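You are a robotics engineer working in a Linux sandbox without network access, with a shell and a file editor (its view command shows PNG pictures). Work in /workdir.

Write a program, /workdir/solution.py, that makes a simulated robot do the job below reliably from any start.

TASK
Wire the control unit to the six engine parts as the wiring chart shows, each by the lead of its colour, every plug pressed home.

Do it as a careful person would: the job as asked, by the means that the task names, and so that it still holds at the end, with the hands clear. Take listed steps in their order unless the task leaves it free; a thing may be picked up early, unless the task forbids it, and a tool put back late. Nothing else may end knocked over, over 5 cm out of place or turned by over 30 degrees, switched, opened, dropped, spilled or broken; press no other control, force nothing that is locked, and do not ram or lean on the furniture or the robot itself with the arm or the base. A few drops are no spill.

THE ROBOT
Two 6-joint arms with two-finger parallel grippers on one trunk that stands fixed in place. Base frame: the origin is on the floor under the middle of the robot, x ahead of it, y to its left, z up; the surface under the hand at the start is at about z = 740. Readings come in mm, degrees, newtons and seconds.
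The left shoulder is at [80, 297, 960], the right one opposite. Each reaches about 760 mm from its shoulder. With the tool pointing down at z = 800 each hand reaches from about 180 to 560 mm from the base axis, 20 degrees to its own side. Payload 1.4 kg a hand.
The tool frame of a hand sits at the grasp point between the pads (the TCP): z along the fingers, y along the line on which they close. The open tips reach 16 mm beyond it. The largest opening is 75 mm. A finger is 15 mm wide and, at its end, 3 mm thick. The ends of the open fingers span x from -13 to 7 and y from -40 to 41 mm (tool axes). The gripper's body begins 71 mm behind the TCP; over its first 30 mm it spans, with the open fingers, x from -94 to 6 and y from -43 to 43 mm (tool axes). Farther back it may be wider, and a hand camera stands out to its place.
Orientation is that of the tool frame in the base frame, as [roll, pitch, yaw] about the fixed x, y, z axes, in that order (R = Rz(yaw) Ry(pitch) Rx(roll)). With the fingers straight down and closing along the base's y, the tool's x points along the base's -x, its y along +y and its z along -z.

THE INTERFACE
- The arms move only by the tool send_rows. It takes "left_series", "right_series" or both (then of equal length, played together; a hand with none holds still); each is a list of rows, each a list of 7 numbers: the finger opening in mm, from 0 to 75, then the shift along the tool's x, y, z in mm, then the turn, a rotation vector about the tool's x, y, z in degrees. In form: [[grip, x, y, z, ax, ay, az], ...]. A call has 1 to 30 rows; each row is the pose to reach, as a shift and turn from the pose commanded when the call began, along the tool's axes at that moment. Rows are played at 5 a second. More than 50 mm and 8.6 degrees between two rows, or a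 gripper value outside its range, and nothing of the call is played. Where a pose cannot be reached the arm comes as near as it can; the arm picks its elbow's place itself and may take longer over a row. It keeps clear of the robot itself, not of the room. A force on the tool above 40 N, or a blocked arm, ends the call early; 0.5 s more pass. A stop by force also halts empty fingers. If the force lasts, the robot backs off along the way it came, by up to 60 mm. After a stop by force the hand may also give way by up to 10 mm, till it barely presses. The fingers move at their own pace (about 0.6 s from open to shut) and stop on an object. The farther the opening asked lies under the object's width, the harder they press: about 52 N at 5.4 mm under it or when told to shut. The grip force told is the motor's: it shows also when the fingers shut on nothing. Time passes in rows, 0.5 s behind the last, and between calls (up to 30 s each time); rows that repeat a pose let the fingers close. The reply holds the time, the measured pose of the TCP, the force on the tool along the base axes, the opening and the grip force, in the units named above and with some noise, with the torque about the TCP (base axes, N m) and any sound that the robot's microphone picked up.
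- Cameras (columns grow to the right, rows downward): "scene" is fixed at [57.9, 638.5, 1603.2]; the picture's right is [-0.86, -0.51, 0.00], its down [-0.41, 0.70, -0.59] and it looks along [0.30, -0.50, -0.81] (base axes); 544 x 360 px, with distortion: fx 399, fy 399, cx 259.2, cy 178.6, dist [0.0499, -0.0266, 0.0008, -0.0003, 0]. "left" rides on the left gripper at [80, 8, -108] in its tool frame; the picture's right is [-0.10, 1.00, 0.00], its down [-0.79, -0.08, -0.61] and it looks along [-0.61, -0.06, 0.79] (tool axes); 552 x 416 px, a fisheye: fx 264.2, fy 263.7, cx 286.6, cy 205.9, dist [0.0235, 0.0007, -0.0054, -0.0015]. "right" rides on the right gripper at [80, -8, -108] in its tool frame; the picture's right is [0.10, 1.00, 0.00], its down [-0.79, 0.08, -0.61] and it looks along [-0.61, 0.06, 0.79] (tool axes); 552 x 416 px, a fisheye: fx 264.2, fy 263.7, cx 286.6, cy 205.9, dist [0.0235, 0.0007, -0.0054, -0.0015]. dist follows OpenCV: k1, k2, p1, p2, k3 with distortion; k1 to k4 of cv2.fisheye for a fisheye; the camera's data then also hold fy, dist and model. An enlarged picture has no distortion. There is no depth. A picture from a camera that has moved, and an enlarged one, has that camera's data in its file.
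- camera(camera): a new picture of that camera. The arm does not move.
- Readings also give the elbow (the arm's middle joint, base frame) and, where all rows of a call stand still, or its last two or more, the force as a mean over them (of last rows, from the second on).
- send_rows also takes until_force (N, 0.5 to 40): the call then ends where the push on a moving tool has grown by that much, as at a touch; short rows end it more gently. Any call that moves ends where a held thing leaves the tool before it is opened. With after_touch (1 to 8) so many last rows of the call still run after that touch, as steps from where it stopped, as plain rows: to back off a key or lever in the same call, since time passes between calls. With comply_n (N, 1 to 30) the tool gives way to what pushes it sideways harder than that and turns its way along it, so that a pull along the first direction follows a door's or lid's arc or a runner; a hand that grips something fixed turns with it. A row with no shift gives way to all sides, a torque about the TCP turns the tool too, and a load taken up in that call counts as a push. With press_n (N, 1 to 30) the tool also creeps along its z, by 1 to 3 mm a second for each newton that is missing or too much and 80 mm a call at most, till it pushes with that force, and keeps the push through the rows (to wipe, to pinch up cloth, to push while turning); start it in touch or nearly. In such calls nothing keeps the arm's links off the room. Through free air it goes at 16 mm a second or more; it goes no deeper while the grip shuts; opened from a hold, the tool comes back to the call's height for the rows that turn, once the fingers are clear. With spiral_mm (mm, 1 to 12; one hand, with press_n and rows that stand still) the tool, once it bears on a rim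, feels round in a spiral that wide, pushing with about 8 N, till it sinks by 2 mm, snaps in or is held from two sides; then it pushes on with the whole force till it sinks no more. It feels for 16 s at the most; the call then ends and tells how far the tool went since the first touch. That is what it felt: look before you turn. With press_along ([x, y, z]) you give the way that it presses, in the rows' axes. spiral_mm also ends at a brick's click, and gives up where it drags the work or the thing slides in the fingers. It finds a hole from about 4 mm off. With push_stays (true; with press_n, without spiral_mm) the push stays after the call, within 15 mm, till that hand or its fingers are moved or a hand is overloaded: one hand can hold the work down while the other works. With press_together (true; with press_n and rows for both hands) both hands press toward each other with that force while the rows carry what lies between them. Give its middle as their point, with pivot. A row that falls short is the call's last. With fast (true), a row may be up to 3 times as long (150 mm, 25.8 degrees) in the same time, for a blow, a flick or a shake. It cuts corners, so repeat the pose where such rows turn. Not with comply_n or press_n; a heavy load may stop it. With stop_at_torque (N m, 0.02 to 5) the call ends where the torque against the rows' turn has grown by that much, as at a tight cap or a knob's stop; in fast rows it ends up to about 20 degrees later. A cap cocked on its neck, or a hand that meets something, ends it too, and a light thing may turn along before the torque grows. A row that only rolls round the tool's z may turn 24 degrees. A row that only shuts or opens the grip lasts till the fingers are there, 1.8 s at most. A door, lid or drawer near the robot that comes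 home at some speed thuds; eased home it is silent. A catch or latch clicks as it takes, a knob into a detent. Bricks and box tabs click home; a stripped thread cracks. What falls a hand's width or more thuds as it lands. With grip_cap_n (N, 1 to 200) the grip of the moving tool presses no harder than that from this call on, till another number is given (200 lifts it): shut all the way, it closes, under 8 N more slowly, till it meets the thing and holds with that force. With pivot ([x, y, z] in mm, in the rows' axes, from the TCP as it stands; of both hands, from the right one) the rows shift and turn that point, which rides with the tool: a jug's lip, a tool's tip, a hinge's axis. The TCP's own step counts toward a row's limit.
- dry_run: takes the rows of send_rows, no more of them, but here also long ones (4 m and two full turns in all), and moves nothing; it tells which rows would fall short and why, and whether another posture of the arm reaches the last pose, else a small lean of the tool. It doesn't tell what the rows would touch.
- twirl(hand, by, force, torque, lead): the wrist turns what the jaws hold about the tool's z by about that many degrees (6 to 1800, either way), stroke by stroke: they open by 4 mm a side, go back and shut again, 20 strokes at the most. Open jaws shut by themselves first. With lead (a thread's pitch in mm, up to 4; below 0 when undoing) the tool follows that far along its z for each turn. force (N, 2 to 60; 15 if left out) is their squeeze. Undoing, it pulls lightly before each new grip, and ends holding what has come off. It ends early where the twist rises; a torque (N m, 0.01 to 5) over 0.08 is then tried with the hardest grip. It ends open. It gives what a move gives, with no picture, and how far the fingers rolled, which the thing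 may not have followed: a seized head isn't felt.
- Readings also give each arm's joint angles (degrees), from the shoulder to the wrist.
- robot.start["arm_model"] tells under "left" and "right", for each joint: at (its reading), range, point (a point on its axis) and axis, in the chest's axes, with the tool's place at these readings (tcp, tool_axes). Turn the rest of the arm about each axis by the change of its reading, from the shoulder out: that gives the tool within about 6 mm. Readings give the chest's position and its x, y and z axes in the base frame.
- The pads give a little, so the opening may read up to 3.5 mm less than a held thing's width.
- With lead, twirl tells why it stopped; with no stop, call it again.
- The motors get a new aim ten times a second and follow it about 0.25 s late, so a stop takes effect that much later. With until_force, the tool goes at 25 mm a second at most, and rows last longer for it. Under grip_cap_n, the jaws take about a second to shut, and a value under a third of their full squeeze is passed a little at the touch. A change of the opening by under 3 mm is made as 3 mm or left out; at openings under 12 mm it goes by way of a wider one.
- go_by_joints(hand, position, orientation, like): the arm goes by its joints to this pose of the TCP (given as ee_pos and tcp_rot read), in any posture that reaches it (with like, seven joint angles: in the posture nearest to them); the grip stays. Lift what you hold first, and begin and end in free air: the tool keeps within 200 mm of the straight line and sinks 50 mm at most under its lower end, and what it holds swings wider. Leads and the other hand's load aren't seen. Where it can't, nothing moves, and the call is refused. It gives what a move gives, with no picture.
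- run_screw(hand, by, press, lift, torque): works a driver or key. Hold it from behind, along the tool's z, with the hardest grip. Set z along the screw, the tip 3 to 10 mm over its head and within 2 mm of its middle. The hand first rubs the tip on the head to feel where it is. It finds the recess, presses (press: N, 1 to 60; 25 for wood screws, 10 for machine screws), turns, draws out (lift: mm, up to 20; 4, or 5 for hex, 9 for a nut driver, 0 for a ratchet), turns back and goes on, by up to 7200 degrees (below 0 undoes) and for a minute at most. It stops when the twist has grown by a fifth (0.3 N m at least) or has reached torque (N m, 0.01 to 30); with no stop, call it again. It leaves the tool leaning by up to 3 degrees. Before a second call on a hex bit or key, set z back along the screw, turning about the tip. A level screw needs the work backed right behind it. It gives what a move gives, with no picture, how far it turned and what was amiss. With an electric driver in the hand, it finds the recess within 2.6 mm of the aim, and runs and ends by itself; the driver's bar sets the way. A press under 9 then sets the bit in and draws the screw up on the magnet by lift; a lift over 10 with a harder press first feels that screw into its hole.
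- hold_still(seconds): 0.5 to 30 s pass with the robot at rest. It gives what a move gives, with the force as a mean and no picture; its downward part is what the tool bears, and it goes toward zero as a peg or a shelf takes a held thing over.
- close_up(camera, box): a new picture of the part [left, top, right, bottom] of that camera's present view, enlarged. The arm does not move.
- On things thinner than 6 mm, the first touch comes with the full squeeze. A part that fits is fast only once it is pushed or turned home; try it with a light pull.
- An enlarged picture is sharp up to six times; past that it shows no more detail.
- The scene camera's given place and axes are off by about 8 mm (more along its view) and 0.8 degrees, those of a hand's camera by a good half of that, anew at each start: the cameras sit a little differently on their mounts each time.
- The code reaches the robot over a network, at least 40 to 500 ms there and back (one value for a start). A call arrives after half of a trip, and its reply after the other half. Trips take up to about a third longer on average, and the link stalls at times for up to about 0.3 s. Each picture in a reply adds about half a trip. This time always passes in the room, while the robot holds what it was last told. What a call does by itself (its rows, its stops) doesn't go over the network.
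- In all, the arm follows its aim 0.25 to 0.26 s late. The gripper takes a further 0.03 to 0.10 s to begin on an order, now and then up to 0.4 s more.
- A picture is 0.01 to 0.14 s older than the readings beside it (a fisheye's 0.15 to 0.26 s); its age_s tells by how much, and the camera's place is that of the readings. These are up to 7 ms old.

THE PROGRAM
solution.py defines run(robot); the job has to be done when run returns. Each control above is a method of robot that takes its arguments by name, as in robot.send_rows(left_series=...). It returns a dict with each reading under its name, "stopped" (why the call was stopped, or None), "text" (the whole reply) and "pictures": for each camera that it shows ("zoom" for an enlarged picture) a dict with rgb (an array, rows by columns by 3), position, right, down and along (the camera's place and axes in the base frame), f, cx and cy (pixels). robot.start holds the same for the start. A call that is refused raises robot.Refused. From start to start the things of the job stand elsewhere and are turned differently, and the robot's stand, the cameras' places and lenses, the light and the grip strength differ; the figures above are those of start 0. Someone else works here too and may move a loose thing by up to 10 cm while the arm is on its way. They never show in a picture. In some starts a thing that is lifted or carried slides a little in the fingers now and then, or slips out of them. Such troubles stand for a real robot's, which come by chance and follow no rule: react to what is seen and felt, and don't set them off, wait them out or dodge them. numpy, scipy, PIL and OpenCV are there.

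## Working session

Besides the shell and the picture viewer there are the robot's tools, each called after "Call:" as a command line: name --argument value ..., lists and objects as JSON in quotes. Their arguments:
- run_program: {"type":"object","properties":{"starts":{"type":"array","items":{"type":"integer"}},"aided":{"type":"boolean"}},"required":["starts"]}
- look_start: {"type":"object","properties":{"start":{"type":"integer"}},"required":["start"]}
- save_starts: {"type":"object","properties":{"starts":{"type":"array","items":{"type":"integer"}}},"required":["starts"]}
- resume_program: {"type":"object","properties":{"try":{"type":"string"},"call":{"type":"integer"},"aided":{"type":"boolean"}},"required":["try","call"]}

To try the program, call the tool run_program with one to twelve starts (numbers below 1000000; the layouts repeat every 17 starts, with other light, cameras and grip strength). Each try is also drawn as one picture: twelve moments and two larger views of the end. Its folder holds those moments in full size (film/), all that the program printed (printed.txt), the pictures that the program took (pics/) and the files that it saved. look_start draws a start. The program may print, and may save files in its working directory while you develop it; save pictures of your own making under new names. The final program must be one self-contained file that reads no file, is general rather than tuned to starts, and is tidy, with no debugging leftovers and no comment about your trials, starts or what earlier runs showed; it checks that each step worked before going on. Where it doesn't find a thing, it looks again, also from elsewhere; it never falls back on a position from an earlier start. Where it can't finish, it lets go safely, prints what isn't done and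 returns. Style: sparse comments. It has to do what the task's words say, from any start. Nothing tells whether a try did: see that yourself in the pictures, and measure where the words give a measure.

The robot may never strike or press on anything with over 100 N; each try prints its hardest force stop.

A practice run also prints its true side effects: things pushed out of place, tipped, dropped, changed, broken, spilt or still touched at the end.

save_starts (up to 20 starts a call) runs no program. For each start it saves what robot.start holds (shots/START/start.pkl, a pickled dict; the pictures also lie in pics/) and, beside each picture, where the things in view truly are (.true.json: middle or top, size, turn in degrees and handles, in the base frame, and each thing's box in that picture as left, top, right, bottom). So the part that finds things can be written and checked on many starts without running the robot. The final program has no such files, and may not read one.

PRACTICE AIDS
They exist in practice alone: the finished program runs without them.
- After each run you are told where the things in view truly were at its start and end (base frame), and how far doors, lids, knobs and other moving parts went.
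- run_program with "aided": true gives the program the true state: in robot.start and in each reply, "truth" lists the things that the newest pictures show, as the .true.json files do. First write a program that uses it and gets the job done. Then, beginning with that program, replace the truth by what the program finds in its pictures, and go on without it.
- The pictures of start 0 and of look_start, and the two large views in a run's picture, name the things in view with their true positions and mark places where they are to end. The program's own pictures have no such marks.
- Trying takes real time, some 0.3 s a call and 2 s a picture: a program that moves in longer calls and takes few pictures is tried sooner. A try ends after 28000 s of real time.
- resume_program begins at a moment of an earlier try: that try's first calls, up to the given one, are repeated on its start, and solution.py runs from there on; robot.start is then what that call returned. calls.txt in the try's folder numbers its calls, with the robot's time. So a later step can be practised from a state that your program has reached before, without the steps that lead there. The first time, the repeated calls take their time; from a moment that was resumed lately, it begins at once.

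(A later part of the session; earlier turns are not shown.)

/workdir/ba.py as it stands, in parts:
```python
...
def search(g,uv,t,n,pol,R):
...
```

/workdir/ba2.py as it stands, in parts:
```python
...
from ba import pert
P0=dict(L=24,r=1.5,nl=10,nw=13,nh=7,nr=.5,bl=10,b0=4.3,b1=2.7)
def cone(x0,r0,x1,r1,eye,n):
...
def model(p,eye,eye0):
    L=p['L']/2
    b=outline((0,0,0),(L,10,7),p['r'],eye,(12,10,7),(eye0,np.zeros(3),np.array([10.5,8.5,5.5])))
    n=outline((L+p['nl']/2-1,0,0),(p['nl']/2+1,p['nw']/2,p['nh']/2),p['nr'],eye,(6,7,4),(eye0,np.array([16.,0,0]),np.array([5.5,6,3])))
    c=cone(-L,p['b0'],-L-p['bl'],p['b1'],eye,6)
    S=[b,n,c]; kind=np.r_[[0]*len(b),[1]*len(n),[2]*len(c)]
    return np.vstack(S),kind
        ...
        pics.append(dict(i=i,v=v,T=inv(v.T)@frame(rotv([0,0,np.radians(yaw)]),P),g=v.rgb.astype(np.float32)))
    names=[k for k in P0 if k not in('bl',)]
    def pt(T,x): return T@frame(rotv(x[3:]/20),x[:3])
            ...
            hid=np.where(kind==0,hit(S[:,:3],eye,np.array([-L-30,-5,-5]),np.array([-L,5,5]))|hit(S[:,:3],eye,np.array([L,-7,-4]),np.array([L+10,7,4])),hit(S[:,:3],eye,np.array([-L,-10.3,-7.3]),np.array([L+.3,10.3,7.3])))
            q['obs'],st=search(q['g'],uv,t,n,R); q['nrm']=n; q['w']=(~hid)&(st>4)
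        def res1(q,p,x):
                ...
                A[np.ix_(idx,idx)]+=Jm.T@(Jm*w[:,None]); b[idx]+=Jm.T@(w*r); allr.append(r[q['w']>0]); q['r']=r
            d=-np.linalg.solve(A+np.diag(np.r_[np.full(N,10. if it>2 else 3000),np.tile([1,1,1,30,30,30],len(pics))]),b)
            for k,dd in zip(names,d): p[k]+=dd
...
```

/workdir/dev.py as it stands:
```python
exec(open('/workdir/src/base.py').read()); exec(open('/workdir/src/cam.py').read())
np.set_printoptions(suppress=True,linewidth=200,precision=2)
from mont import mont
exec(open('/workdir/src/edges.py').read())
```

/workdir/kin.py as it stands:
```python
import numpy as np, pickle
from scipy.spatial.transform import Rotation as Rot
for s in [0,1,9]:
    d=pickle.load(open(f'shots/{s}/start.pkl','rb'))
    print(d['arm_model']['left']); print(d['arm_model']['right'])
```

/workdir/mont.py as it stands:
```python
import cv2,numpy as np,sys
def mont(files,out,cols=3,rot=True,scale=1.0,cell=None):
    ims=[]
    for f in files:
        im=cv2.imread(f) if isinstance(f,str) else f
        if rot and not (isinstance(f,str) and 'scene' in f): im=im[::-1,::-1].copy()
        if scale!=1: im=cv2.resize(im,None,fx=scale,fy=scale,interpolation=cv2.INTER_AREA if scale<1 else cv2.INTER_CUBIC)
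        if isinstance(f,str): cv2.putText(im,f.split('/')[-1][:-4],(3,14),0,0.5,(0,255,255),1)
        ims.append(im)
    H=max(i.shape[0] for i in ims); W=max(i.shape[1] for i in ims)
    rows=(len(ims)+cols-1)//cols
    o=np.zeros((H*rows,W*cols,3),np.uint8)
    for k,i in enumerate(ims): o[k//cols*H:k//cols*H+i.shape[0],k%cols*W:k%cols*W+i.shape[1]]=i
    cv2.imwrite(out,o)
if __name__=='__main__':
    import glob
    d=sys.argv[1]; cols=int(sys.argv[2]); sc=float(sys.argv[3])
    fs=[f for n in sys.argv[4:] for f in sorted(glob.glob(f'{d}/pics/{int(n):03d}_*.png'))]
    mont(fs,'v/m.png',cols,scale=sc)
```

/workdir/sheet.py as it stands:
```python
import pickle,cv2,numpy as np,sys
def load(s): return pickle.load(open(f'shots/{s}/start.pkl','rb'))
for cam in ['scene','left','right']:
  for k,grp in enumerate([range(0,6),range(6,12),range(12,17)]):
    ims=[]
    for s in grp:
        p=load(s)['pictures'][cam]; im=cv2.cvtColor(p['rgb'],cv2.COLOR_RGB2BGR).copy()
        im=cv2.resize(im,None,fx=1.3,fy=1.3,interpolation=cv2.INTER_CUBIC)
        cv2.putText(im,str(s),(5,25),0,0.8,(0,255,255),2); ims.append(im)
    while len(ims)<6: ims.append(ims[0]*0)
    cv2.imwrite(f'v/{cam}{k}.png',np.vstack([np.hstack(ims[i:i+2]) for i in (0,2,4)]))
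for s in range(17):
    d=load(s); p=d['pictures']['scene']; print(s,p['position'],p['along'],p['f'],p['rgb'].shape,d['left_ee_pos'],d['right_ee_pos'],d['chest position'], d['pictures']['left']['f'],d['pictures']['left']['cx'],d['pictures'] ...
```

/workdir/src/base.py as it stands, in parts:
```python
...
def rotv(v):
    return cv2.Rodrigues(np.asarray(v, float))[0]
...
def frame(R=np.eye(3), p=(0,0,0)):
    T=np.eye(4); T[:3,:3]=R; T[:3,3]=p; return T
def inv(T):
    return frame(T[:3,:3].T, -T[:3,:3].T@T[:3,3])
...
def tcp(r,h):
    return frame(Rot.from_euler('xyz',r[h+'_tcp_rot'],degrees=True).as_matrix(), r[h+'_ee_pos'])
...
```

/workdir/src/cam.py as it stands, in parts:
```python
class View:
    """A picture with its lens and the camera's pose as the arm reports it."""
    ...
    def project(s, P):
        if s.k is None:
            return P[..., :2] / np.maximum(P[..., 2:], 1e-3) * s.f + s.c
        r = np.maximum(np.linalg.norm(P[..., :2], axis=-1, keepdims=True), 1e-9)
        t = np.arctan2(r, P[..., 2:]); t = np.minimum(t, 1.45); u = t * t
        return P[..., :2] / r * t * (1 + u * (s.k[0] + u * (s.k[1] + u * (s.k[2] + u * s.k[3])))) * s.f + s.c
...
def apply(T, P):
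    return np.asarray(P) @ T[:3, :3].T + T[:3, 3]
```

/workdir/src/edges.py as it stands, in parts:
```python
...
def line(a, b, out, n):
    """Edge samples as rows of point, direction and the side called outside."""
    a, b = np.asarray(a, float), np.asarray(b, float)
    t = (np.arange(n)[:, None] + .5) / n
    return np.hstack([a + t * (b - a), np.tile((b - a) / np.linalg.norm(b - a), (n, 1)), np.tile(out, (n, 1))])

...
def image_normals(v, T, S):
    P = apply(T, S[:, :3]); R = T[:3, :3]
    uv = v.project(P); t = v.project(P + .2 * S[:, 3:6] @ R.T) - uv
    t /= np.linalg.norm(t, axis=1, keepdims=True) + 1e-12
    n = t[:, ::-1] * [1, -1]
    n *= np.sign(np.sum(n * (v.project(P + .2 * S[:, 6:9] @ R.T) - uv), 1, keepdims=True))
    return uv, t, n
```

View /workdir/v/m.png

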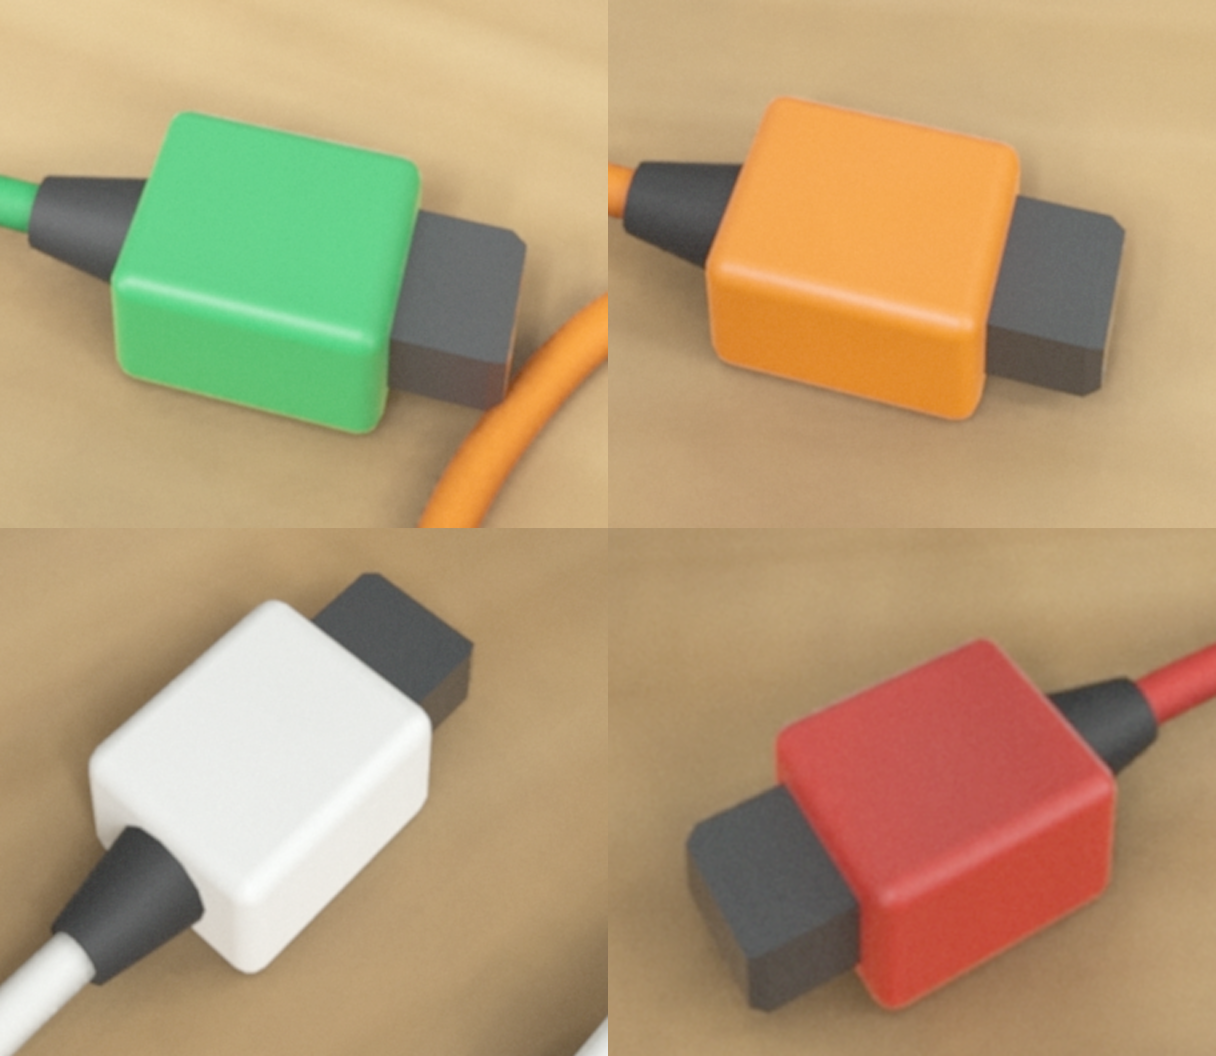

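```bash
cd /workdir; python3 - <<'E'
s=open('ba2.py').read()
s=s.replace("nh=7,nr=.5,bl=10,b0=4.3,b1=2.7","nh=8,nr=.01,bl=10,b0=5,b1=3.2,H=14").replace("not in('bl',)","not in('bl','nr')")
s=s.replace("(L,10,7),p['r']","(L,10,p['H']/2),p['r']").replace("(6,7,4)","(6,7,0)").replace("np.array([5.5,6,3])","np.array([6,6.5,4])")
s=s.replace("q['w']=(~hid)&(st>4)","q['w']=(~hid)&(st>4)&~((kind==1)&(S[:,0]>L+9)&(np.abs(S[:,1])>5.3))")
s=s.replace("np.tile([1,1,1,30,30,30]","np.tile([1,1,1,30,30,30]")
open('ba2.py','w').write(s)
E
python3 ba2.py; cat > t6.py <<'E'
from dev import *
from ba2 import search
log=pickle.load(open('runs/006_start0/log.pkl','rb'))
l3=pickle.load(open('runs/003_start0/log.pkl','rb'))
ims=[]
def fing(w):
    L=[]
    for s in(1,-1):
        prof=[(16,2),(6,4.5),(-4,8),(-24,16),(-44,25)]
        pts=[(7,s*(w/2+t),z) for z,t in prof]
        L+=[pts,[(7,s*w/2,16),(7,s*w/2,-40)],[(7,s*w/2,16),(-3,s*w/2,16),(-41,s*w/2,-24)]]
    return L
for i in (9,13):
    e=log[i]; v=View(e['pic']); T=inv(v.T)@tcp(e['read'],'right'); im=(255*(v.rgb[...,::-1]/255)**.6).astype(np.uint8).copy()
    im=cv2.resize(im,None,fx=1.5,fy=1.5,interpolation=cv2.INTER_CUBIC)
    for l in fing(e['read']['right_width']):
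        cv2.polylines(im,[((v.project(apply(T,l))+.5)*1.5).astype(np.int32)],False,(0,255,0),1)
    ims.append(im)
mont(ims,'v/m.png',2)
E
python3 t6.py
```

```text
{'L': 24.26, 'r': 1.75, 'nl': 9.82, 'nw': 13.27, 'nh': 6.92, 'nr': 0.01, 'bl': 10.0, 'b0': 5.0, 'b1': 3.25, 'H': 14.11}
36 0.12 [430.87 315.95 747.21] [ -0.4    2.87 -75.84]
38 0.13 [428.64 312.95 747.21] [ -1.25   1.53 -75.94]
40 0.12 [427.84 310.17 746.7 ] [ -1.42   0.61 -76.44]
42 0.51 [289.22 338.71 746.95] [  0.53   1.87 -81.46]
44 0.22 [288.08 337.45 746.82] [ -1.2    0.4  -82.07]
46 0.25 [286.83 336.06 746.03] [ -2.55   0.46 -81.94]
48 0.22 [304.21 123.2  747.15] [  -0.34    1.83 -100.91]
50 0.14 [301.79 124.09 748.14] [  -1.07    1.19 -100.61]
52 0.22 [300.74 122.25 746.8 ] [  -2.47    0.63 -100.92]
```

View /workdir/v/m.png

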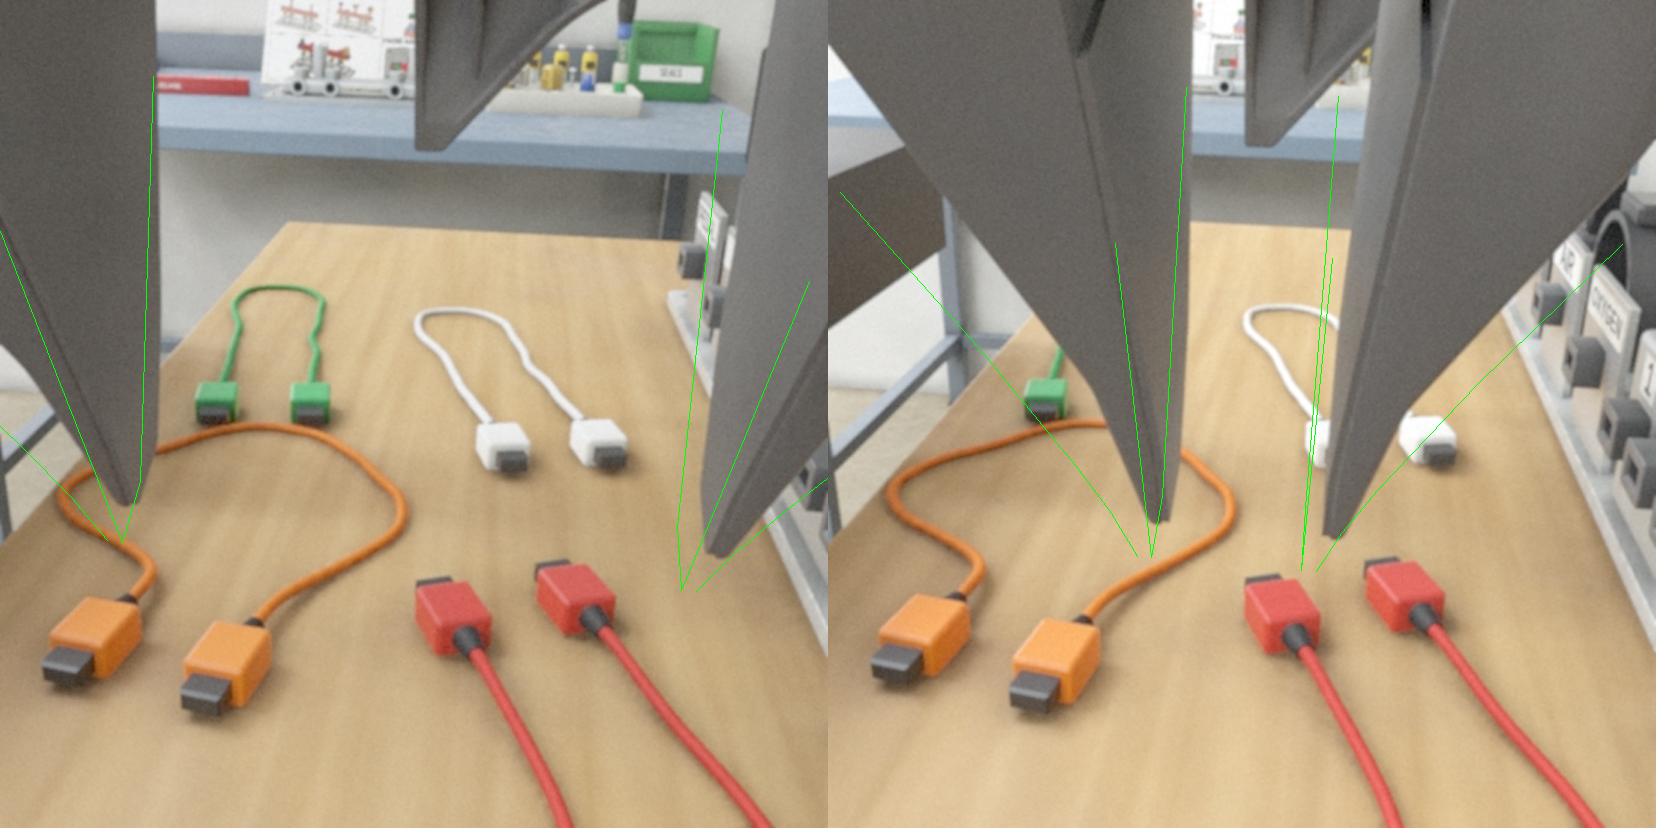

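```bash
cd /workdir; cat > ba3.py <<'E'
from dev import *
from scipy.optimize import least_squares
from ba import search
log=pickle.load(open('runs/006_start0/log.pkl','rb'))
P0=dict(t0=2,t1=5.5,zk=-1,t2=14,xb=-3,k=.95,y0=0,y1=0,mx=3,my=-2,mz=-2,rx=0,ry=0,rz=0)
def model(p,w,eye_y):
    S=[]
    for s in(1,-1):
        y=lambda t:s*(w/2+t)
        S.append(line((7,y(p['t0']),15),(7,y(p['t1']),p['zk']+1),(0,s,0),8))
        S.append(line((7,y(p['t1']+.4),p['zk']-2),(7,y(p['t2']),-18),(0,s,0),8))
        S.append(line((7,y(.5),16),(7,y(1.5),16),(0,0,1),2))
        if w>10 and s*eye_y<w/2-4:
            S.append(line((p['xb']-1,y(p['y0']),15),(p['xb']-22*p['k'],y(p['y1']),-6),(0,-s,0),10))
            S.append(line((5.5,y(p['y0']),16),(p['xb']+1.5,y(p['y0']),16),(0,-s,.1),4))
    return np.vstack(S)
p=dict(P0); pics=[]
for i in (9,11,13,15):
    e=log[i]; v=View(e['pic']); pics.append(dict(v=v,T=inv(v.T)@tcp(e['read'],'right'),w=e['read']['right_width'],g=np.log(v.rgb.astype(np.float32)[...,0]+60)))
def TT(q,p): return q['T']@frame(rotv(np.radians([p['rx'],p['ry'],p['rz']])),[-p['mx'],-p['my'],-p['mz']])
names=list(p)
def anchor(p):
    o=[]
    for q,u in ((pics[0],[(131,503),(718,555)]),(pics[2],[(1160-828,521),(1334-828,537)])):
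        uv=q['v'].project(apply(TT(q,p),[(7,s*(q['w']/2+1),16) for s in(1,-1)])); o.append(uv-(551.5-np.array(u)/1.5))
    return np.ravel(o)
x=least_squares(lambda x:anchor({**p,'mx':x[0],'my':x[1],'mz':x[2]}),[0,0,0]); print(x.x,x.fun); p['mx'],p['my'],p['mz']=x.x
for R in (12,10,8,5,4,3,2):
    for q in pics:
        S=model(p,q['w'],-10); uv,t,n=image_normals(q['v'],TT(q,p),S); q['obs'],st=search(q['g'],uv,t,n,np.ones(len(S)),R); q['n']=n; q['ok']=(uv>6).all(1)&(uv<545).all(1)&(st>.01)
    def res(x):
        pp=dict(zip(names,x))
        return np.r_[np.concatenate([np.sum((q['v'].project(apply(TT(q,pp),model(pp,q['w'],-10)[:,:3]))-q['obs'])*q['n'],1)*q['ok'] for q in pics]),(x[:8]-np.array([P0[k] for k in names[:8]]))*[.3,.3,.3,.3,.3,3,.3,.3],x[-3:]*2]
    s=least_squares(res,[p[k] for k in names],loss='cauchy',f_scale=R/3); p=dict(zip(names,s.x))
print({k:round(float(v),2) for k,v in p.items()},np.median(np.abs(s.fun)))
ims=[]
for q in pics[:3]:
    im=(255*(q['v'].rgb[...,::-1]/255)**.6).astype(np.uint8).copy()
    for u in q['v'].project(apply(TT(q,p),model(p,q['w'],-10)[:,:3])): cv2.circle(im,(int(u[0]*16),int(u[1]*16)),20,(255,0,255),-1,cv2.LINE_AA,4)
    ims.append(im[140:440])
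mont(ims,'v/m.png',3)
E
python3 ba3.py
```

```text
[2.23 2.58 5.86] [ 1.21 -1.58  0.02  0.29 -2.33  0.    1.1   1.25]
{'t0': 3.15, 't1': 5.8, 'zk': -14.47, 't2': 6.52, 'xb': -5.43, 'k': 1.1, 'y0': 0.09, 'y1': 0.6, 'mx': 1.28, 'my': 2.43, 'mz': 4.31, 'rx': -0.38, 'ry': -8.2, 'rz': 0.06} 0.5140316310204538
```

View /workdir/v/m.png

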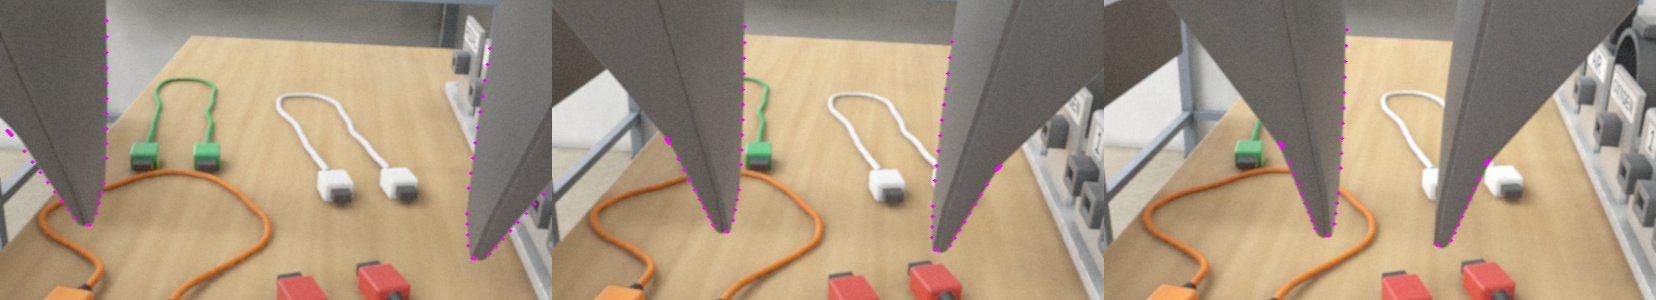

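```bash
cd /workdir; sed -i 's/x\[-3:\]\*2\]/x[-3:]*[8,100,8]]/; s/t0=2,t1=5.5,zk=-1,t2=14,xb=-3,k=.95/t0=2.8,t1=5.6,zk=-3,t2=12,xb=-3.5,k=.95/; s/\*\[.3,.3,.3,.3,.3,3,.3,.3\]/*[.3,.3,10,.3,.3,10,.3,.3]/; s/for R in (12,10,8,5,4,3,2)/for R in (8,6,5,4,3,2)/' ba3.py; python3 ba3.py
```

```text
[2.23 2.58 5.86] [ 1.21 -1.58  0.02  0.29 -2.33  0.    1.1   1.25]
{'t0': 2.97, 't1': 6.02, 'zk': -3.0, 't2': 9.52, 'xb': -4.25, 'k': 0.93, 'y0': 0.05, 'y1': 0.53, 'mx': 2.87, 'my': 2.29, 'mz': 4.43, 'rx': 0.07, 'ry': -0.0, 'rz': 0.26} 0.2771059649410057
```

View /workdir/v/m.png

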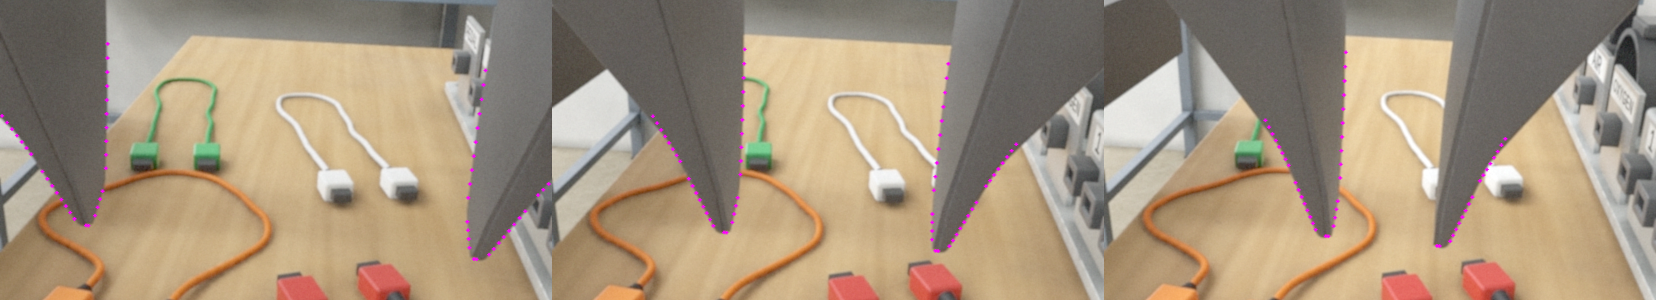

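```bash
cd /workdir; mkdir -p old; mv t*.py ba*.py kin.py dev.py sheet.py old/; mv src old/src; mkdir src; cat > src/a_base.py <<'E'
"""Wires the control unit to the six engine parts, one plug at a time.

Lengths are in mm and angles in radians. The bench frame has its origin in the
middle of the row of socket mouths, x into the sockets and z up. A plug's frame
has its origin in the middle of its body, x along its nose and y across its width.
"""
import cv2
import numpy as np
from scipy.ndimage import gaussian_filter1d
from scipy.spatial import ConvexHull
from scipy.spatial.transform import Rotation

DEG = np.pi / 180
TABLE = 740.
SOCKET_HEIGHT = 42.
SOCKETS = {'PEDAL': 362., 'AIR': 266., 'OXYGEN': 176., '1': 100., '2': 60., '3': 20., '4': -20.,
           '5': -60., '6': -100., 'CRANK': -176., 'COIL': -258., 'THROTTLE': -362.}
CHART = {'blue': ('1', 'AIR'), 'red': ('2', 'PEDAL'), 'yellow': ('3', 'CRANK'),
         'green': ('4', 'OXYGEN'), 'orange': ('5', 'THROTTLE'), 'white': ('6', 'COIL')}
BODY = np.array([12., 10., 7.])
NOSE_TIP = 22.
WOOD = np.array([170., 125., 72.])
X, Y, Z = np.eye(3)


class Trouble(Exception):
    """A step did not work; the caller looks again and retries."""


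# ---------------------------------------------------------------- geometry

def norm(v, **kw):
    return np.linalg.norm(v, axis=-1, **kw)


def unit(v):
    return v / np.maximum(norm(v, keepdims=True), 1e-12)


def ramp(v, zero, one):
    return np.clip((v - zero) / (one - zero), 0, 1)


def wrap(angle):
    return (angle + np.pi) % (2 * np.pi) - np.pi


def turn(v):
    return cv2.Rodrigues(np.asarray(v, float))[0]


def turn_of(R):
    return Rotation.from_matrix(R).as_rotvec()


def frame(R=None, p=(0, 0, 0)):
    T = np.eye(4)
    T[:3, 3] = p
    if R is not None:
        T[:3, :3] = R
    return T


def inv(T):
    return frame(T[:3, :3].T, -T[:3, :3].T @ T[:3, 3])


def apply(T, P):
    return np.asarray(P, float) @ T[:3, :3].T + T[:3, 3]


def shifted(T, d):
    return frame(T[:3, :3], T[:3, 3] + d)


def nudged(T, x):
    return T @ frame(turn(x[3:]), x[:3])


def difference(A, B):
    """The shift and turn, in A's axes, that lead from A to B."""
    D = inv(A) @ B
    return np.r_[D[:3, 3], turn_of(D[:3, :3])]


def heading_of(T):
    return np.arctan2(T[1, 0], T[0, 0])


def tool_axes(heading, tilt):
    """Fingers down, then swung forward by tilt; the camera trails behind."""
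    return turn(Z * heading) @ turn(-Y * tilt) @ np.diag([-1., 1, -1])


def corners(lo, hi):
    return np.array([(x, y, z) for x in (lo[0], hi[0]) for y in (lo[1], hi[1]) for z in (lo[2], hi[2])], float)


def planes_of(points):
    return np.unique(ConvexHull(points).equations.round(6), axis=0)


def hidden(P, eye, planes, margin=0.):
    """Which points a convex solid hides from the eye."""
    start = planes[:, :3] @ eye + planes[:, 3] - margin
    rate = (P - eye) @ planes[:, :3].T
    t = -start / np.where(np.abs(rate) < 1e-9, 1e-9, rate)
    enter = np.where(rate < 0, t, 0).max(-1).clip(0)
    return enter < np.where(rate >= 0, t, 1).min(-1).clip(None, 1)


def box_distance(P, lo, hi):
    d = np.maximum(np.subtract(lo, P), np.subtract(P, hi))
    return norm(np.maximum(d, 0)) + np.minimum(d.max(-1), 0)


# Cuts through a finger: tool z, the x of its sloping edge, its thickness.
FINGER = [(16, -4.3, 3), (-3, -22, 6.2), (-20, -38, 10.5), (-45, -66, 20), (-62, -94, 26)]
CAMERA_BODY = ((62, -26, -140), (108, 26, -94))
HAND_BODY = ((-96, -47, -250), (7, 47, -60))


def gripper_solids(width):
    solids = [corners(*HAND_BODY)]
    for side in (1, -1):
        for pair in zip(FINGER, FINGER[1:]):
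            solids.append(np.array([(x, side * (width / 2 + y), z)
                                    for z, far, thick in pair for x in (7, far) for y in (0, thick)]))
    return solids


E
cat > src/b_view.py <<'E'
# ---------------------------------------------------------------- pictures

def sample(image, uv):
    flat = np.asarray(uv, np.float32).reshape(-1, 2)
    padded = np.concatenate([flat, np.zeros((-len(flat) % 1024, 2), np.float32)]).reshape(-1, 1024, 2)
    out = cv2.remap(image, padded, None, cv2.INTER_LINEAR, borderMode=cv2.BORDER_REPLICATE)
    return out.reshape((-1,) + image.shape[2:])[:len(flat)].reshape(np.shape(uv)[:-1] + image.shape[2:])


def chroma(rgb):
    logs = np.log(np.maximum(rgb, 0) + 8)
    return logs[..., 0] - logs[..., 1], logs[..., 1] - logs[..., 2]


def likeness(rgb, colour):
    """From 0 to 1, how well balanced pixels fit a colour."""
    a, b = chroma(rgb)
    lit = ramp(rgb.max(-1), 25, 50)
    if colour == 'red':
        return ramp(a - b, .15, .55) * ramp(a, .35, .6) * lit
    if colour == 'orange':
        return ramp(a, .42, .58) * ramp(a - b, .4, .15) * ramp(rgb[..., 0], 80, 120)
    if colour == 'yellow':
        return ramp(b - 1.85 * a, .2, .45) * ramp(a, -.25, -.1) * ramp(b, .35, .55) * ramp(rgb[..., 0], 60, 100)
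    if colour == 'green':
        return ramp(-a, .08, .35) * ramp(b, -.05, .1) * lit
    if colour == 'blue':
        return ramp(-a - b, .25, .55) * ramp(-b, .05, .25) * lit
    if colour == 'white':
        return ramp(np.hypot(a, b - .03), .36, .22) * ramp(rgb[..., 2], 95, 140)
    if colour == 'dark':
        return ramp(np.hypot(a, b), .5, .3) * ramp(rgb.mean(-1), 140, 100)
    return ramp(np.hypot(a - .3, (b - .53) * .6), .22, .13)


class View:
    """A hand camera's picture, with its lens and the state of the hand."""

    def __init__(self, picture, arm):
        self.f = np.array([picture['f'], picture.get('fy', picture['f'])], float)
        self.c = np.array([picture['cx'], picture['cy']], float)
        self.k = np.array(picture['dist']) if picture.get('model') == 'fisheye' else None
        self.size = np.array(picture['rgb'].shape[1::-1])
        u, _, vt = np.linalg.svd(np.array([picture['right'], picture['down'], picture['along']]).T)
        self.reported = frame(u @ vt, picture['position'])
        self.arm, self.q, self.width = arm, arm.q.copy(), arm.width
        self.rgb = picture['rgb'].astype(np.float32) * arm.gain.astype(np.float32)
        small = self.rgb[::4, ::4]
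        wood = (likeness(small, 'wood') > .8) & (small[..., 0] > 50)
        if wood.mean() > .06:
            self.rgb *= np.float32(np.clip(WOOD[0] / np.median(small[wood][:, 0]), .6, 1.6))
        self.gripper = [planes_of(solid) for solid in gripper_solids(self.width)]

    @property
    def pose(self):
        return self.arm.true_pose(self.q) @ self.arm.mount

    def distort(self, t):
        u = t * t
        return 1 + u * (self.k[0] + u * (self.k[1] + u * (self.k[2] + u * self.k[3])))

    def project(self, P):
        if self.k is None:
            return P[..., :2] / np.maximum(P[..., 2:], 1e-3) * self.f + self.c
        t = np.minimum(np.arctan2(norm(P[..., :2], keepdims=True), P[..., 2:]), 1.4)
        return unit(P[..., :2]) * t * self.distort(t) * self.f + self.c

    def rays(self, uv):
        p = (np.asarray(uv, float) - self.c) / self.f
        if self.k is None:
            return unit(np.concatenate([p, np.ones_like(p[..., :1])], -1))
        r = t = np.minimum(norm(p, keepdims=True), 1.25)
        for _ in range(5):
            t = r / self.distort(t)
        return np.concatenate([unit(p) * np.sin(t), np.cos(t)], -1)

    def sees(self, P, margin=1.):
        """Which points (camera frame) lie in the picture and clear of the gripper."""
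        uv = self.project(P)
        seen = (uv > 3).all(-1) & (uv < self.size - 4).all(-1) & (P[..., 2] > .52 * norm(P))
        if margin is not None:
            mount = self.arm.mount
            in_tool = apply(mount, P)
            for planes in self.gripper:
                seen &= ~hidden(in_tool, mount[:3, 3], planes, margin)
        return seen


# Edge samples are rows of ten: point, direction, outward side and kind.
DARK_INSIDE, LIGHT_INSIDE, METAL_INSIDE, PLUG_BODY, PLUG_DARK = range(5)


def line(a, b, outward, count, kind):
    a, b = np.asarray(a, float), np.asarray(b, float)
    rows = np.empty((count, 10))
    rows[:, :3] = a + (np.arange(count)[:, None] + .5) / count * (b - a)
    rows[:, 3:] = (*unit(b - a), *outward, kind)
    return rows


def rectangle(x, y, z, width, height, counts, kind):
    w, h = width / 2, height / 2
    return np.vstack([line((x, y - w + .8, z + s * h), (x, y + w - .8, z + s * h), s * Z, counts[0], kind) for s in (1, -1)]
                     + [line((x, y + s * w, z - h + .8), (x, y + s * w, z + h - .8), s * Y, counts[1], kind) for s in (1, -1)])


def outline(middle, half, radius, eye, counts, kind):
    """The silhouette of a rounded box as seen from the eye."""
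    rows, inner, axes = [np.empty((0, 10))], np.subtract(half, radius), np.eye(3)
    for a, b, c in ((0, 1, 2), (1, 2, 0), (2, 0, 1)):
        for sb, sc in ((1, 1), (1, -1), (-1, 1), (-1, -1)):
            edge = middle + sb * inner[b] * axes[b] + sc * inner[c] * axes[c]
            v = eye - edge
            if counts[a] and (v[b] * sb > radius) != (v[c] * sc > radius):
                reach = np.arccos(min(radius / np.hypot(v[b], v[c]), 1))
                angles = np.arctan2(v[c], v[b]) + np.array([reach, -reach])
                angle = angles[np.argmax(np.cos(angles) * sb + np.sin(angles) * sc)]
                n, d = np.cos(angle) * axes[b] + np.sin(angle) * axes[c], (inner[a] - .3) * axes[a]
                rows.append(line(edge + radius * n - d, edge + radius * n + d, n, counts[a], kind))
    return np.vstack(rows)


def edge_profiles(view, T, edges, reach, colour):
    """Each edge's place in the picture, its normal, and the edge strength along that normal."""
    P, R = apply(T, edges[:, :3]), T[:3, :3]
    uv = view.project(P)
    along = unit(view.project(P + .2 * edges[:, 3:6] @ R.T) - uv)
    normal = along[:, ::-1] * [1, -1]
    normal *= np.sign(np.sum(normal * (view.project(P + .2 * edges[:, 6:9] @ R.T) - uv), 1, keepdims=True))
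    steps = np.arange(-2 * reach - 6, 2 * reach + 7) / 2
    spread = np.array([-1., 0, 1])[:, None] * (1 if view.k is not None else 2)
    rgb = sample(view.rgb, uv[:, None, None] + steps[:, None, None] * normal[:, None, None]
                 + spread * along[:, None, None]).mean(2)
    slope = 2 * gaussian_filter1d(np.log(rgb + 60), 1.5, axis=1, order=1)
    kind = edges[:, 9, None]
    if colour is None:
        strength = np.select([kind == DARK_INSIDE, kind == LIGHT_INSIDE],
                             [slope.mean(2), -slope[..., 2]], 2 * (slope[..., 0] - slope[..., 2]))
    else:
        inside = np.where(kind == PLUG_BODY, likeness(rgb, colour), likeness(rgb, 'dark'))
        strength = norm(slope) * np.roll(inside, 5, 1) * (1 - .8 * np.roll(inside, -5, 1))
    return uv, normal, steps[6:-6], strength[:, 6:-6]


def fit_edges(view, T, edges_for, spread, reaches, colour=None, prior=None):
    """Refines a pose (camera frame) against a model's edges.

    Returns the pose, the information on it and the share of edges that fit."""
    prior = T if prior is None else prior
    stiffness = np.diag(1 / np.square(spread))
    for reach in reaches:
        edges = edges_for(T)
        if len(edges) < 12:
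            return T, np.zeros((6, 6)), 0.
        uv, normal, steps, strength = edge_profiles(view, T, edges, int(np.ceil(reach)) + 1, colour)
        rows = np.arange(len(edges))
        peak = 1 + (np.minimum(strength, .12 + .1 * strength) * np.exp(-.7 * (steps / reach) ** 2))[:, 1:-1].argmax(1)
        for _ in range(3):
            peak = np.clip(peak + np.argmax([strength[rows, peak + s] for s in (-1, 0, 1)], 0) - 1, 1, len(steps) - 2)
        a, b, c = (strength[rows, peak + s] for s in (-1, 0, 1))
        found = uv + normal * (steps[peak] + .5 * np.clip(.5 * (a - c) / np.minimum(a - 2 * b + c, -1e-9), -1, 1))[:, None]
        trust = ramp(b, .008, .03)

        def misfit(pose):
            return np.sum((view.project(apply(pose, edges[:, :3])) - found) * normal, 1)

        scale = max(reach / 3, .5)
        for _ in range(4):
            r = misfit(T)
            J = np.array([(misfit(nudged(T, e)) - r) / 1e-4 for e in np.eye(6) * 1e-4]).T
            weight = trust / (1 + (r / scale) ** 2) ** 2 / (2 * scale) ** 2
            information = J.T @ (J * weight[:, None])
            T = nudged(T, np.linalg.solve(information + stiffness, stiffness @ difference(T, prior) - J.T @ (weight * r)))
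    return T, information, float(np.mean((np.abs(misfit(T)) < 2 * scale) * trust))


def best_shift(view, T, edges, reach, colour=None):
    """Turns the line of sight so that the most edges fall on edges in the picture."""
    if len(edges) < 12:
        return T
    uv, normal, steps, strength = edge_profiles(view, T, edges, int(1.5 * reach) + 2, colour)
    strength = gaussian_filter1d(np.clip(strength, 0, .08), 1 + reach / 8, axis=1)
    grid = np.stack(np.meshgrid(*2 * [np.linspace(-reach, reach, 33)]), -1).reshape(-1, 2)
    index = np.rint(2 * (grid @ normal.T - steps[0])).astype(int)
    score = strength[np.arange(len(edges)), index].sum(1) * (1 - .1 * (norm(grid) / reach) ** 2)
    a, b = view.rays([uv.mean(0), uv.mean(0) + grid[score.argmax()]])
    return frame(turn(np.cross(a, b))) @ T


def finger_edges(width, eye):
    rows = []
    for s in (1, -1):
        y = s * width / 2
        rows += [line((7, y + s * 2.97, 15), (7, y + s * 6.02, -2), s * Y, 10, DARK_INSIDE),
                 line((7, y + s * 6.42, -5), (7, y + s * 9.52, -18), s * Y, 6, DARK_INSIDE),
                 line((7, y + s * .5, 16), (7, y + s * 2, 16), Z, 6, DARK_INSIDE)]
        if s * eye[1] < width / 2 - 4:
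            rows += [line((-5.25, y + s * .05, 15), (-24.7, y + s * .53, -6), -s * Y, 10, DARK_INSIDE),
                     line((5.5, y, 16), (-2.7, y, 16), -s * Y + .1 * Z, 4, DARK_INSIDE)]
    return np.vstack(rows)


def fit_fingers(view):
    """Where the camera sits in the tool frame, from a picture of the fingertips."""
    start = inv(view.arm.mount)

    def edges_for(T):
        edges = finger_edges(view.width, inv(T)[:3, 3])
        return edges[view.sees(apply(T, edges[:, :3]), None)]

    fits = []
    for depth in (0, -5, 5, -10, 10):
        T = shifted(start, Z * depth)
        T = shifted(start, best_shift(view, T, edges_for(T), 70)[:3, 3] - start[:3, 3])
        fits.append(fit_edges(view, T, edges_for, [8] * 3 + [.002] * 3, (12, 8, 5, 3, 2), prior=start))
    T, _, share = max(fits, key=lambda fit: fit[2])
    return inv(T)[:3, 3], share


E
cat > src/c_bench.py <<'E'
# ---------------------------------------------------------------- the bench in pictures

PLUG_SOLID = planes_of(corners((-22, -10, -7), (12, 10, 7)))
SOCKET_SOLID = planes_of(corners((0, -12, -9), (14, 12, 9)))
BENCH_EDGES = np.vstack(
    [rectangle(13.9, y, 21, 18.15, 16.15, (4, 4), LIGHT_INSIDE) if name.isdigit()
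     else rectangle(13.8, y, 24, 64.15, 17.15, (10, 4), LIGHT_INSIDE) for name, y in SOCKETS.items()]
    + [line((8, -390, -40.5), (8, 390, -40.5), -Z, 70, METAL_INSIDE)])


def bench_edges(view, T, plugs):
    """The bench's visible edges; plugs are the poses (bench frame) of plugs in front of it."""
    eye = inv(T)[:3, 3]
    near = [y for y in SOCKETS.values() if norm(eye - Y * y) < 480]
    rows = [BENCH_EDGES]
    for y in near:
        rows.append(outline(np.array([7.93, y, 0]), (7.93, 12.15, 9.23), 3, eye, (3, 6, 4), DARK_INSIDE))
        if view.k is None:
            rows.append(rectangle(2.45, y, 0, 13.2, 7.2, (4, 2), DARK_INSIDE)[4:])
    edges = np.vstack(rows)
    sight = unit(eye - edges[:, :3])
    edges = edges[(norm(eye - edges[:, :3]) < 480) & (sight[:, 0] < -.3) & view.sees(apply(T, edges[:, :3]), 1.5)]
    seen = np.ones(len(edges), bool)
    for y in near:
        own = (edges[:, 9] == DARK_INSIDE) & (np.abs(edges[:, 1] - y) < 15)
        seen &= own | ~hidden(edges[:, :3] - Y * y, eye - Y * y, SOCKET_SOLID, .5)
    for plug in plugs:
        seen &= ~hidden(apply(inv(plug), edges[:, :3]), apply(inv(plug), eye), PLUG_SOLID, 1.)
    return edges[seen]


def fit_bench(view, T, plugs=(), slack=6.):
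    """Refines the bench's pose in the camera frame; slack is how far off it may be."""
    def edges_for(pose):
        return bench_edges(view, pose, plugs)

    edges = edges_for(T)
    if len(edges) < 30:
        return T, np.zeros((6, 6)), 0.
    middle = frame(p=np.median(edges[:, :3], 0))
    reach = slack * view.f[0] / np.percentile(norm(apply(T, edges[:, :3])), 30)
    start = best_shift(view, T, edges, reach)

    def centred(pose):
        rows = edges_for(pose @ inv(middle))
        rows[:, :3] -= middle[:3, 3]
        return rows

    reaches = (5, 4, 3, 2, 1.5) if view.k is not None else (10, 6, 4, 3, 2)
    pose, information, share = fit_edges(view, start @ middle, centred, [slack] * 3 + [slack / 250] * 3, reaches,
                                         prior=T @ middle)
    lever = np.eye(6)
    lever[:3, 3:] = np.cross(middle[:3, 3], np.eye(3))
    return pose @ inv(middle), lever.T @ information @ lever, share


def search_bench(view):
    """Finds the bench in a wide picture with no guess of where it stands."""
    grey = np.log(cv2.GaussianBlur(view.rgb.mean(2), (0, 0), 1.5) + 20)
    dark = cv2.morphologyEx(grey, cv2.MORPH_BLACKHAT, np.ones((27, 27), np.uint8))
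    dark = cv2.GaussianBlur(dark * likeness(cv2.GaussianBlur(view.rgb, (0, 0), 1.5), 'dark'), (0, 0), 3)
    rows, columns = np.nonzero((dark == cv2.dilate(dark, np.ones((13, 13), np.uint8))) & (dark > .2))
    camera, level = view.pose, TABLE + SOCKET_HEIGHT
    eye, rays = camera[:3, 3], view.rays(np.c_[columns, rows])
    lines = rays @ camera[:3, :3].T
    spots = eye + lines * ((level - eye[2]) / np.minimum(lines[:, 2], -.05))[:, None]
    keep = np.nonzero(view.sees(rays * 300, 4.) & (norm(spots - eye) < 700) & (spots[:, 0] > 350))[0]
    keep = keep[np.argsort(-dark[rows[keep], columns[keep]])][:30]
    ys = np.array(list(SOCKETS.values()))
    first, second = (index.ravel() for index in np.triu_indices(len(ys), 2))
    guesses = []
    for a in keep:
        for b in keep:
            if not 70 < spots[a, 1] - spots[b, 1] < 450 or abs(spots[a, 0] - spots[b, 0]) > 160:
                continue
            for ratio in np.linspace(.86, 1.16, 7):
                step = (spots[a] - eye) - (spots[b] - eye) * ratio
                scale = (ys[first] - ys[second]) / norm(step)
                way = unit(step)
                for i in np.nonzero(np.abs(np.log(scale * ratio ** .5)) < .22)[0] if abs(way[2]) < .12 and way[1] > .85 else ():
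                    inward = unit(np.cross(way, Z))
                    guesses.append(frame(np.c_[inward, way, np.cross(inward, way)],
                                         eye + (spots[a] - eye) * scale[i] - way * ys[first[i]] - 3 * inward))
    if not guesses:
        return None
    poses = inv(camera) @ np.array(guesses)
    mouths = np.c_[np.full(len(ys), 3.), ys, np.zeros(len(ys))]
    places = np.einsum('nij,kj->nki', poses[:, :3, :3], np.r_[mouths, mouths + (11, 20, 0), mouths + (11, 0, -24)])
    values = sample(np.minimum(dark, .5), view.project(places + poses[:, None, :3, 3])).reshape(len(poses), 3, -1)
    score = np.clip(values[:, 0] - values[:, 1:].mean(1), -.1, .3).sum(1)
    fits = [fit_bench(view, poses[i], slack=12) for i in np.argsort(-score)[:6]]
    T, _, _ = max(fits, key=lambda fit: fit[2])
    return fit_bench(view, T, slack=8)


E
cat > src/d_plug.py <<'E'
# ---------------------------------------------------------------- plugs in pictures

def ring(x, radius):
    angles = np.arange(8) * np.pi / 4
    return np.c_[np.full(8, x), radius * np.cos(angles), radius * np.sin(angles)]


# The convex pieces of a plug from its cable to its nose: where each ends, its corners, whether it is coloured.
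PLUG_PIECES = [(-22, np.r_[ring(-30, 2.3), ring(-22, 2.3)], True), (-12, np.r_[ring(-22, 3.2), ring(-12, 5)], False),
               (12, corners(.5 - BODY, BODY - .5), True), (22, corners((12, -6.5, -3.5), (22, 6.5, 3.5)), False)]
BODY_SOLID = planes_of(corners(-BODY, BODY))
TAIL_SOLID = planes_of(np.r_[ring(-40, 3), ring(-22, 3.4), ring(-12, 5.2)])
NOSE_SOLID = planes_of(PLUG_PIECES[3][1])


def plug_edges(view, T, seated=False):
    eye = inv(T)[:3, 3]
    body = outline(np.zeros(3), (12.1, 10.03, 7.05), 1.75, eye, (12, 12, 7), PLUG_BODY)
    body = body[~hidden(body[:, :3], eye, TAIL_SOLID, .5) & ~hidden(body[:, :3], eye, NOSE_SOLID, -.1)]
    rows = [np.empty((0, 10)) if seated else outline(X * 16, (5.95, 6.55, 3.5), 0, eye, (5, 7, 0), PLUG_DARK)]
    facing, offset = np.arctan2(eye[2], eye[1]), np.hypot(eye[1], eye[2])
    span = np.arccos(np.clip((5 + .175 * (eye[0] + 12)) / offset, -1, 1))
    if .1 < span < 3:
        for angle in (facing + span, facing - span):
            u = np.cos(angle) * Y + np.sin(angle) * Z
            rows.append(line(5 * u - 12 * X, 3.25 * u - 22 * X, u, 5, PLUG_DARK))
    if eye[0] < -.3 * offset:
        for angle in facing + span * np.linspace(-.85, .85, 11):
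            u = np.cos(angle) * Y + np.sin(angle) * Z
            rows.append(np.r_[4.95 * u - 12.1 * X, np.cross(X, u), u, PLUG_DARK][None])
    dark = np.vstack(rows)
    dark = dark[(np.abs(dark[:, 0]) > 12) & ~hidden(dark[:, :3] + .7 * dark[:, 6:9] * (dark[:, :1] > 0), eye, BODY_SOLID)]
    edges = np.r_[body, dark[(dark[:, 0] < 21) | (np.abs(dark[:, 1]) < 5.3)]]
    return edges[view.sees(apply(T, edges[:, :3]), .2)]


class Patch:
    """A small square of a picture round a point, resampled for matching whole plugs."""

    def __init__(self, view, point, colour, half=42., count=70):
        self.view, self.count = view, count
        across = unit(np.cross(Y, point))
        self.axes = np.array([across, np.cross(unit(point), across), unit(point)])
        self.f = norm(point) * count / (2 * half)
        grid = (np.stack(np.meshgrid(*2 * [np.arange(count)]), -1) - count / 2) / self.f
        points = np.dstack([grid, np.ones((count, count))]) @ self.axes * norm(point)
        blur = .4 * view.f[0] / self.f
        rgb = sample(cv2.GaussianBlur(view.rgb, (0, 0), blur) if blur > 1 else view.rgb, view.project(points))
        self.seen = view.sees(points, .5).astype(np.float32)
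        self.coloured = likeness(rgb, colour).astype(np.float32)
        self.dark = likeness(rgb, 'dark').astype(np.float32)

    def labels(self, T):
        """0 for background, then 1 to 4 for the plug's pieces."""
        labels, eye_x = np.zeros((self.count,) * 2, np.uint8), inv(T)[0, 3]
        nearest = min(sum(eye_x > piece[0] for piece in PLUG_PIECES), 3)
        for i in sorted(range(4), key=lambda i: -abs(i - nearest)):
            P = apply(T, PLUG_PIECES[i][1]) @ self.axes.T
            uv = np.rint(16 * (P[:, :2] / P[:, 2:] * self.f + self.count / 2)).astype(np.int32)
            cv2.fillConvexPoly(labels, cv2.convexHull(uv), i + 1, shift=4)
        return labels

    def match(self, T, reach):
        """How well a plug fits near this pose, up to 1, and the pose moved to where it fits best."""
        labels = self.labels(T)
        rim = (cv2.dilate(labels, np.ones((7, 7), np.uint8)) > 0) & (labels == 0)
        rim &= cv2.dilate((labels == 1).astype(np.uint8), np.ones((9, 9), np.uint8)) == 0
        body, dark = (labels == 3) + .7 * (labels == 1), (labels == 2) | (labels == 4)
        pad = int(np.ceil(reach * self.f / norm(T[:3, 3])))
        total = 0
        for image, weights in ((2 * self.coloured - 1, body), (2 * self.dark - 1, 1.3 * dark),
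                               (self.coloured, -.9 * rim - .5 * dark), (self.dark, -.3 * rim)):
            total = total + cv2.matchTemplate(np.pad(image * self.seen, pad), weights.astype(np.float32), cv2.TM_CCORR)
        row, column = np.unravel_index(total.argmax(), total.shape)
        step = np.array([column - pad, row - pad]) @ self.axes[:2] * norm(T[:3, 3]) / self.f
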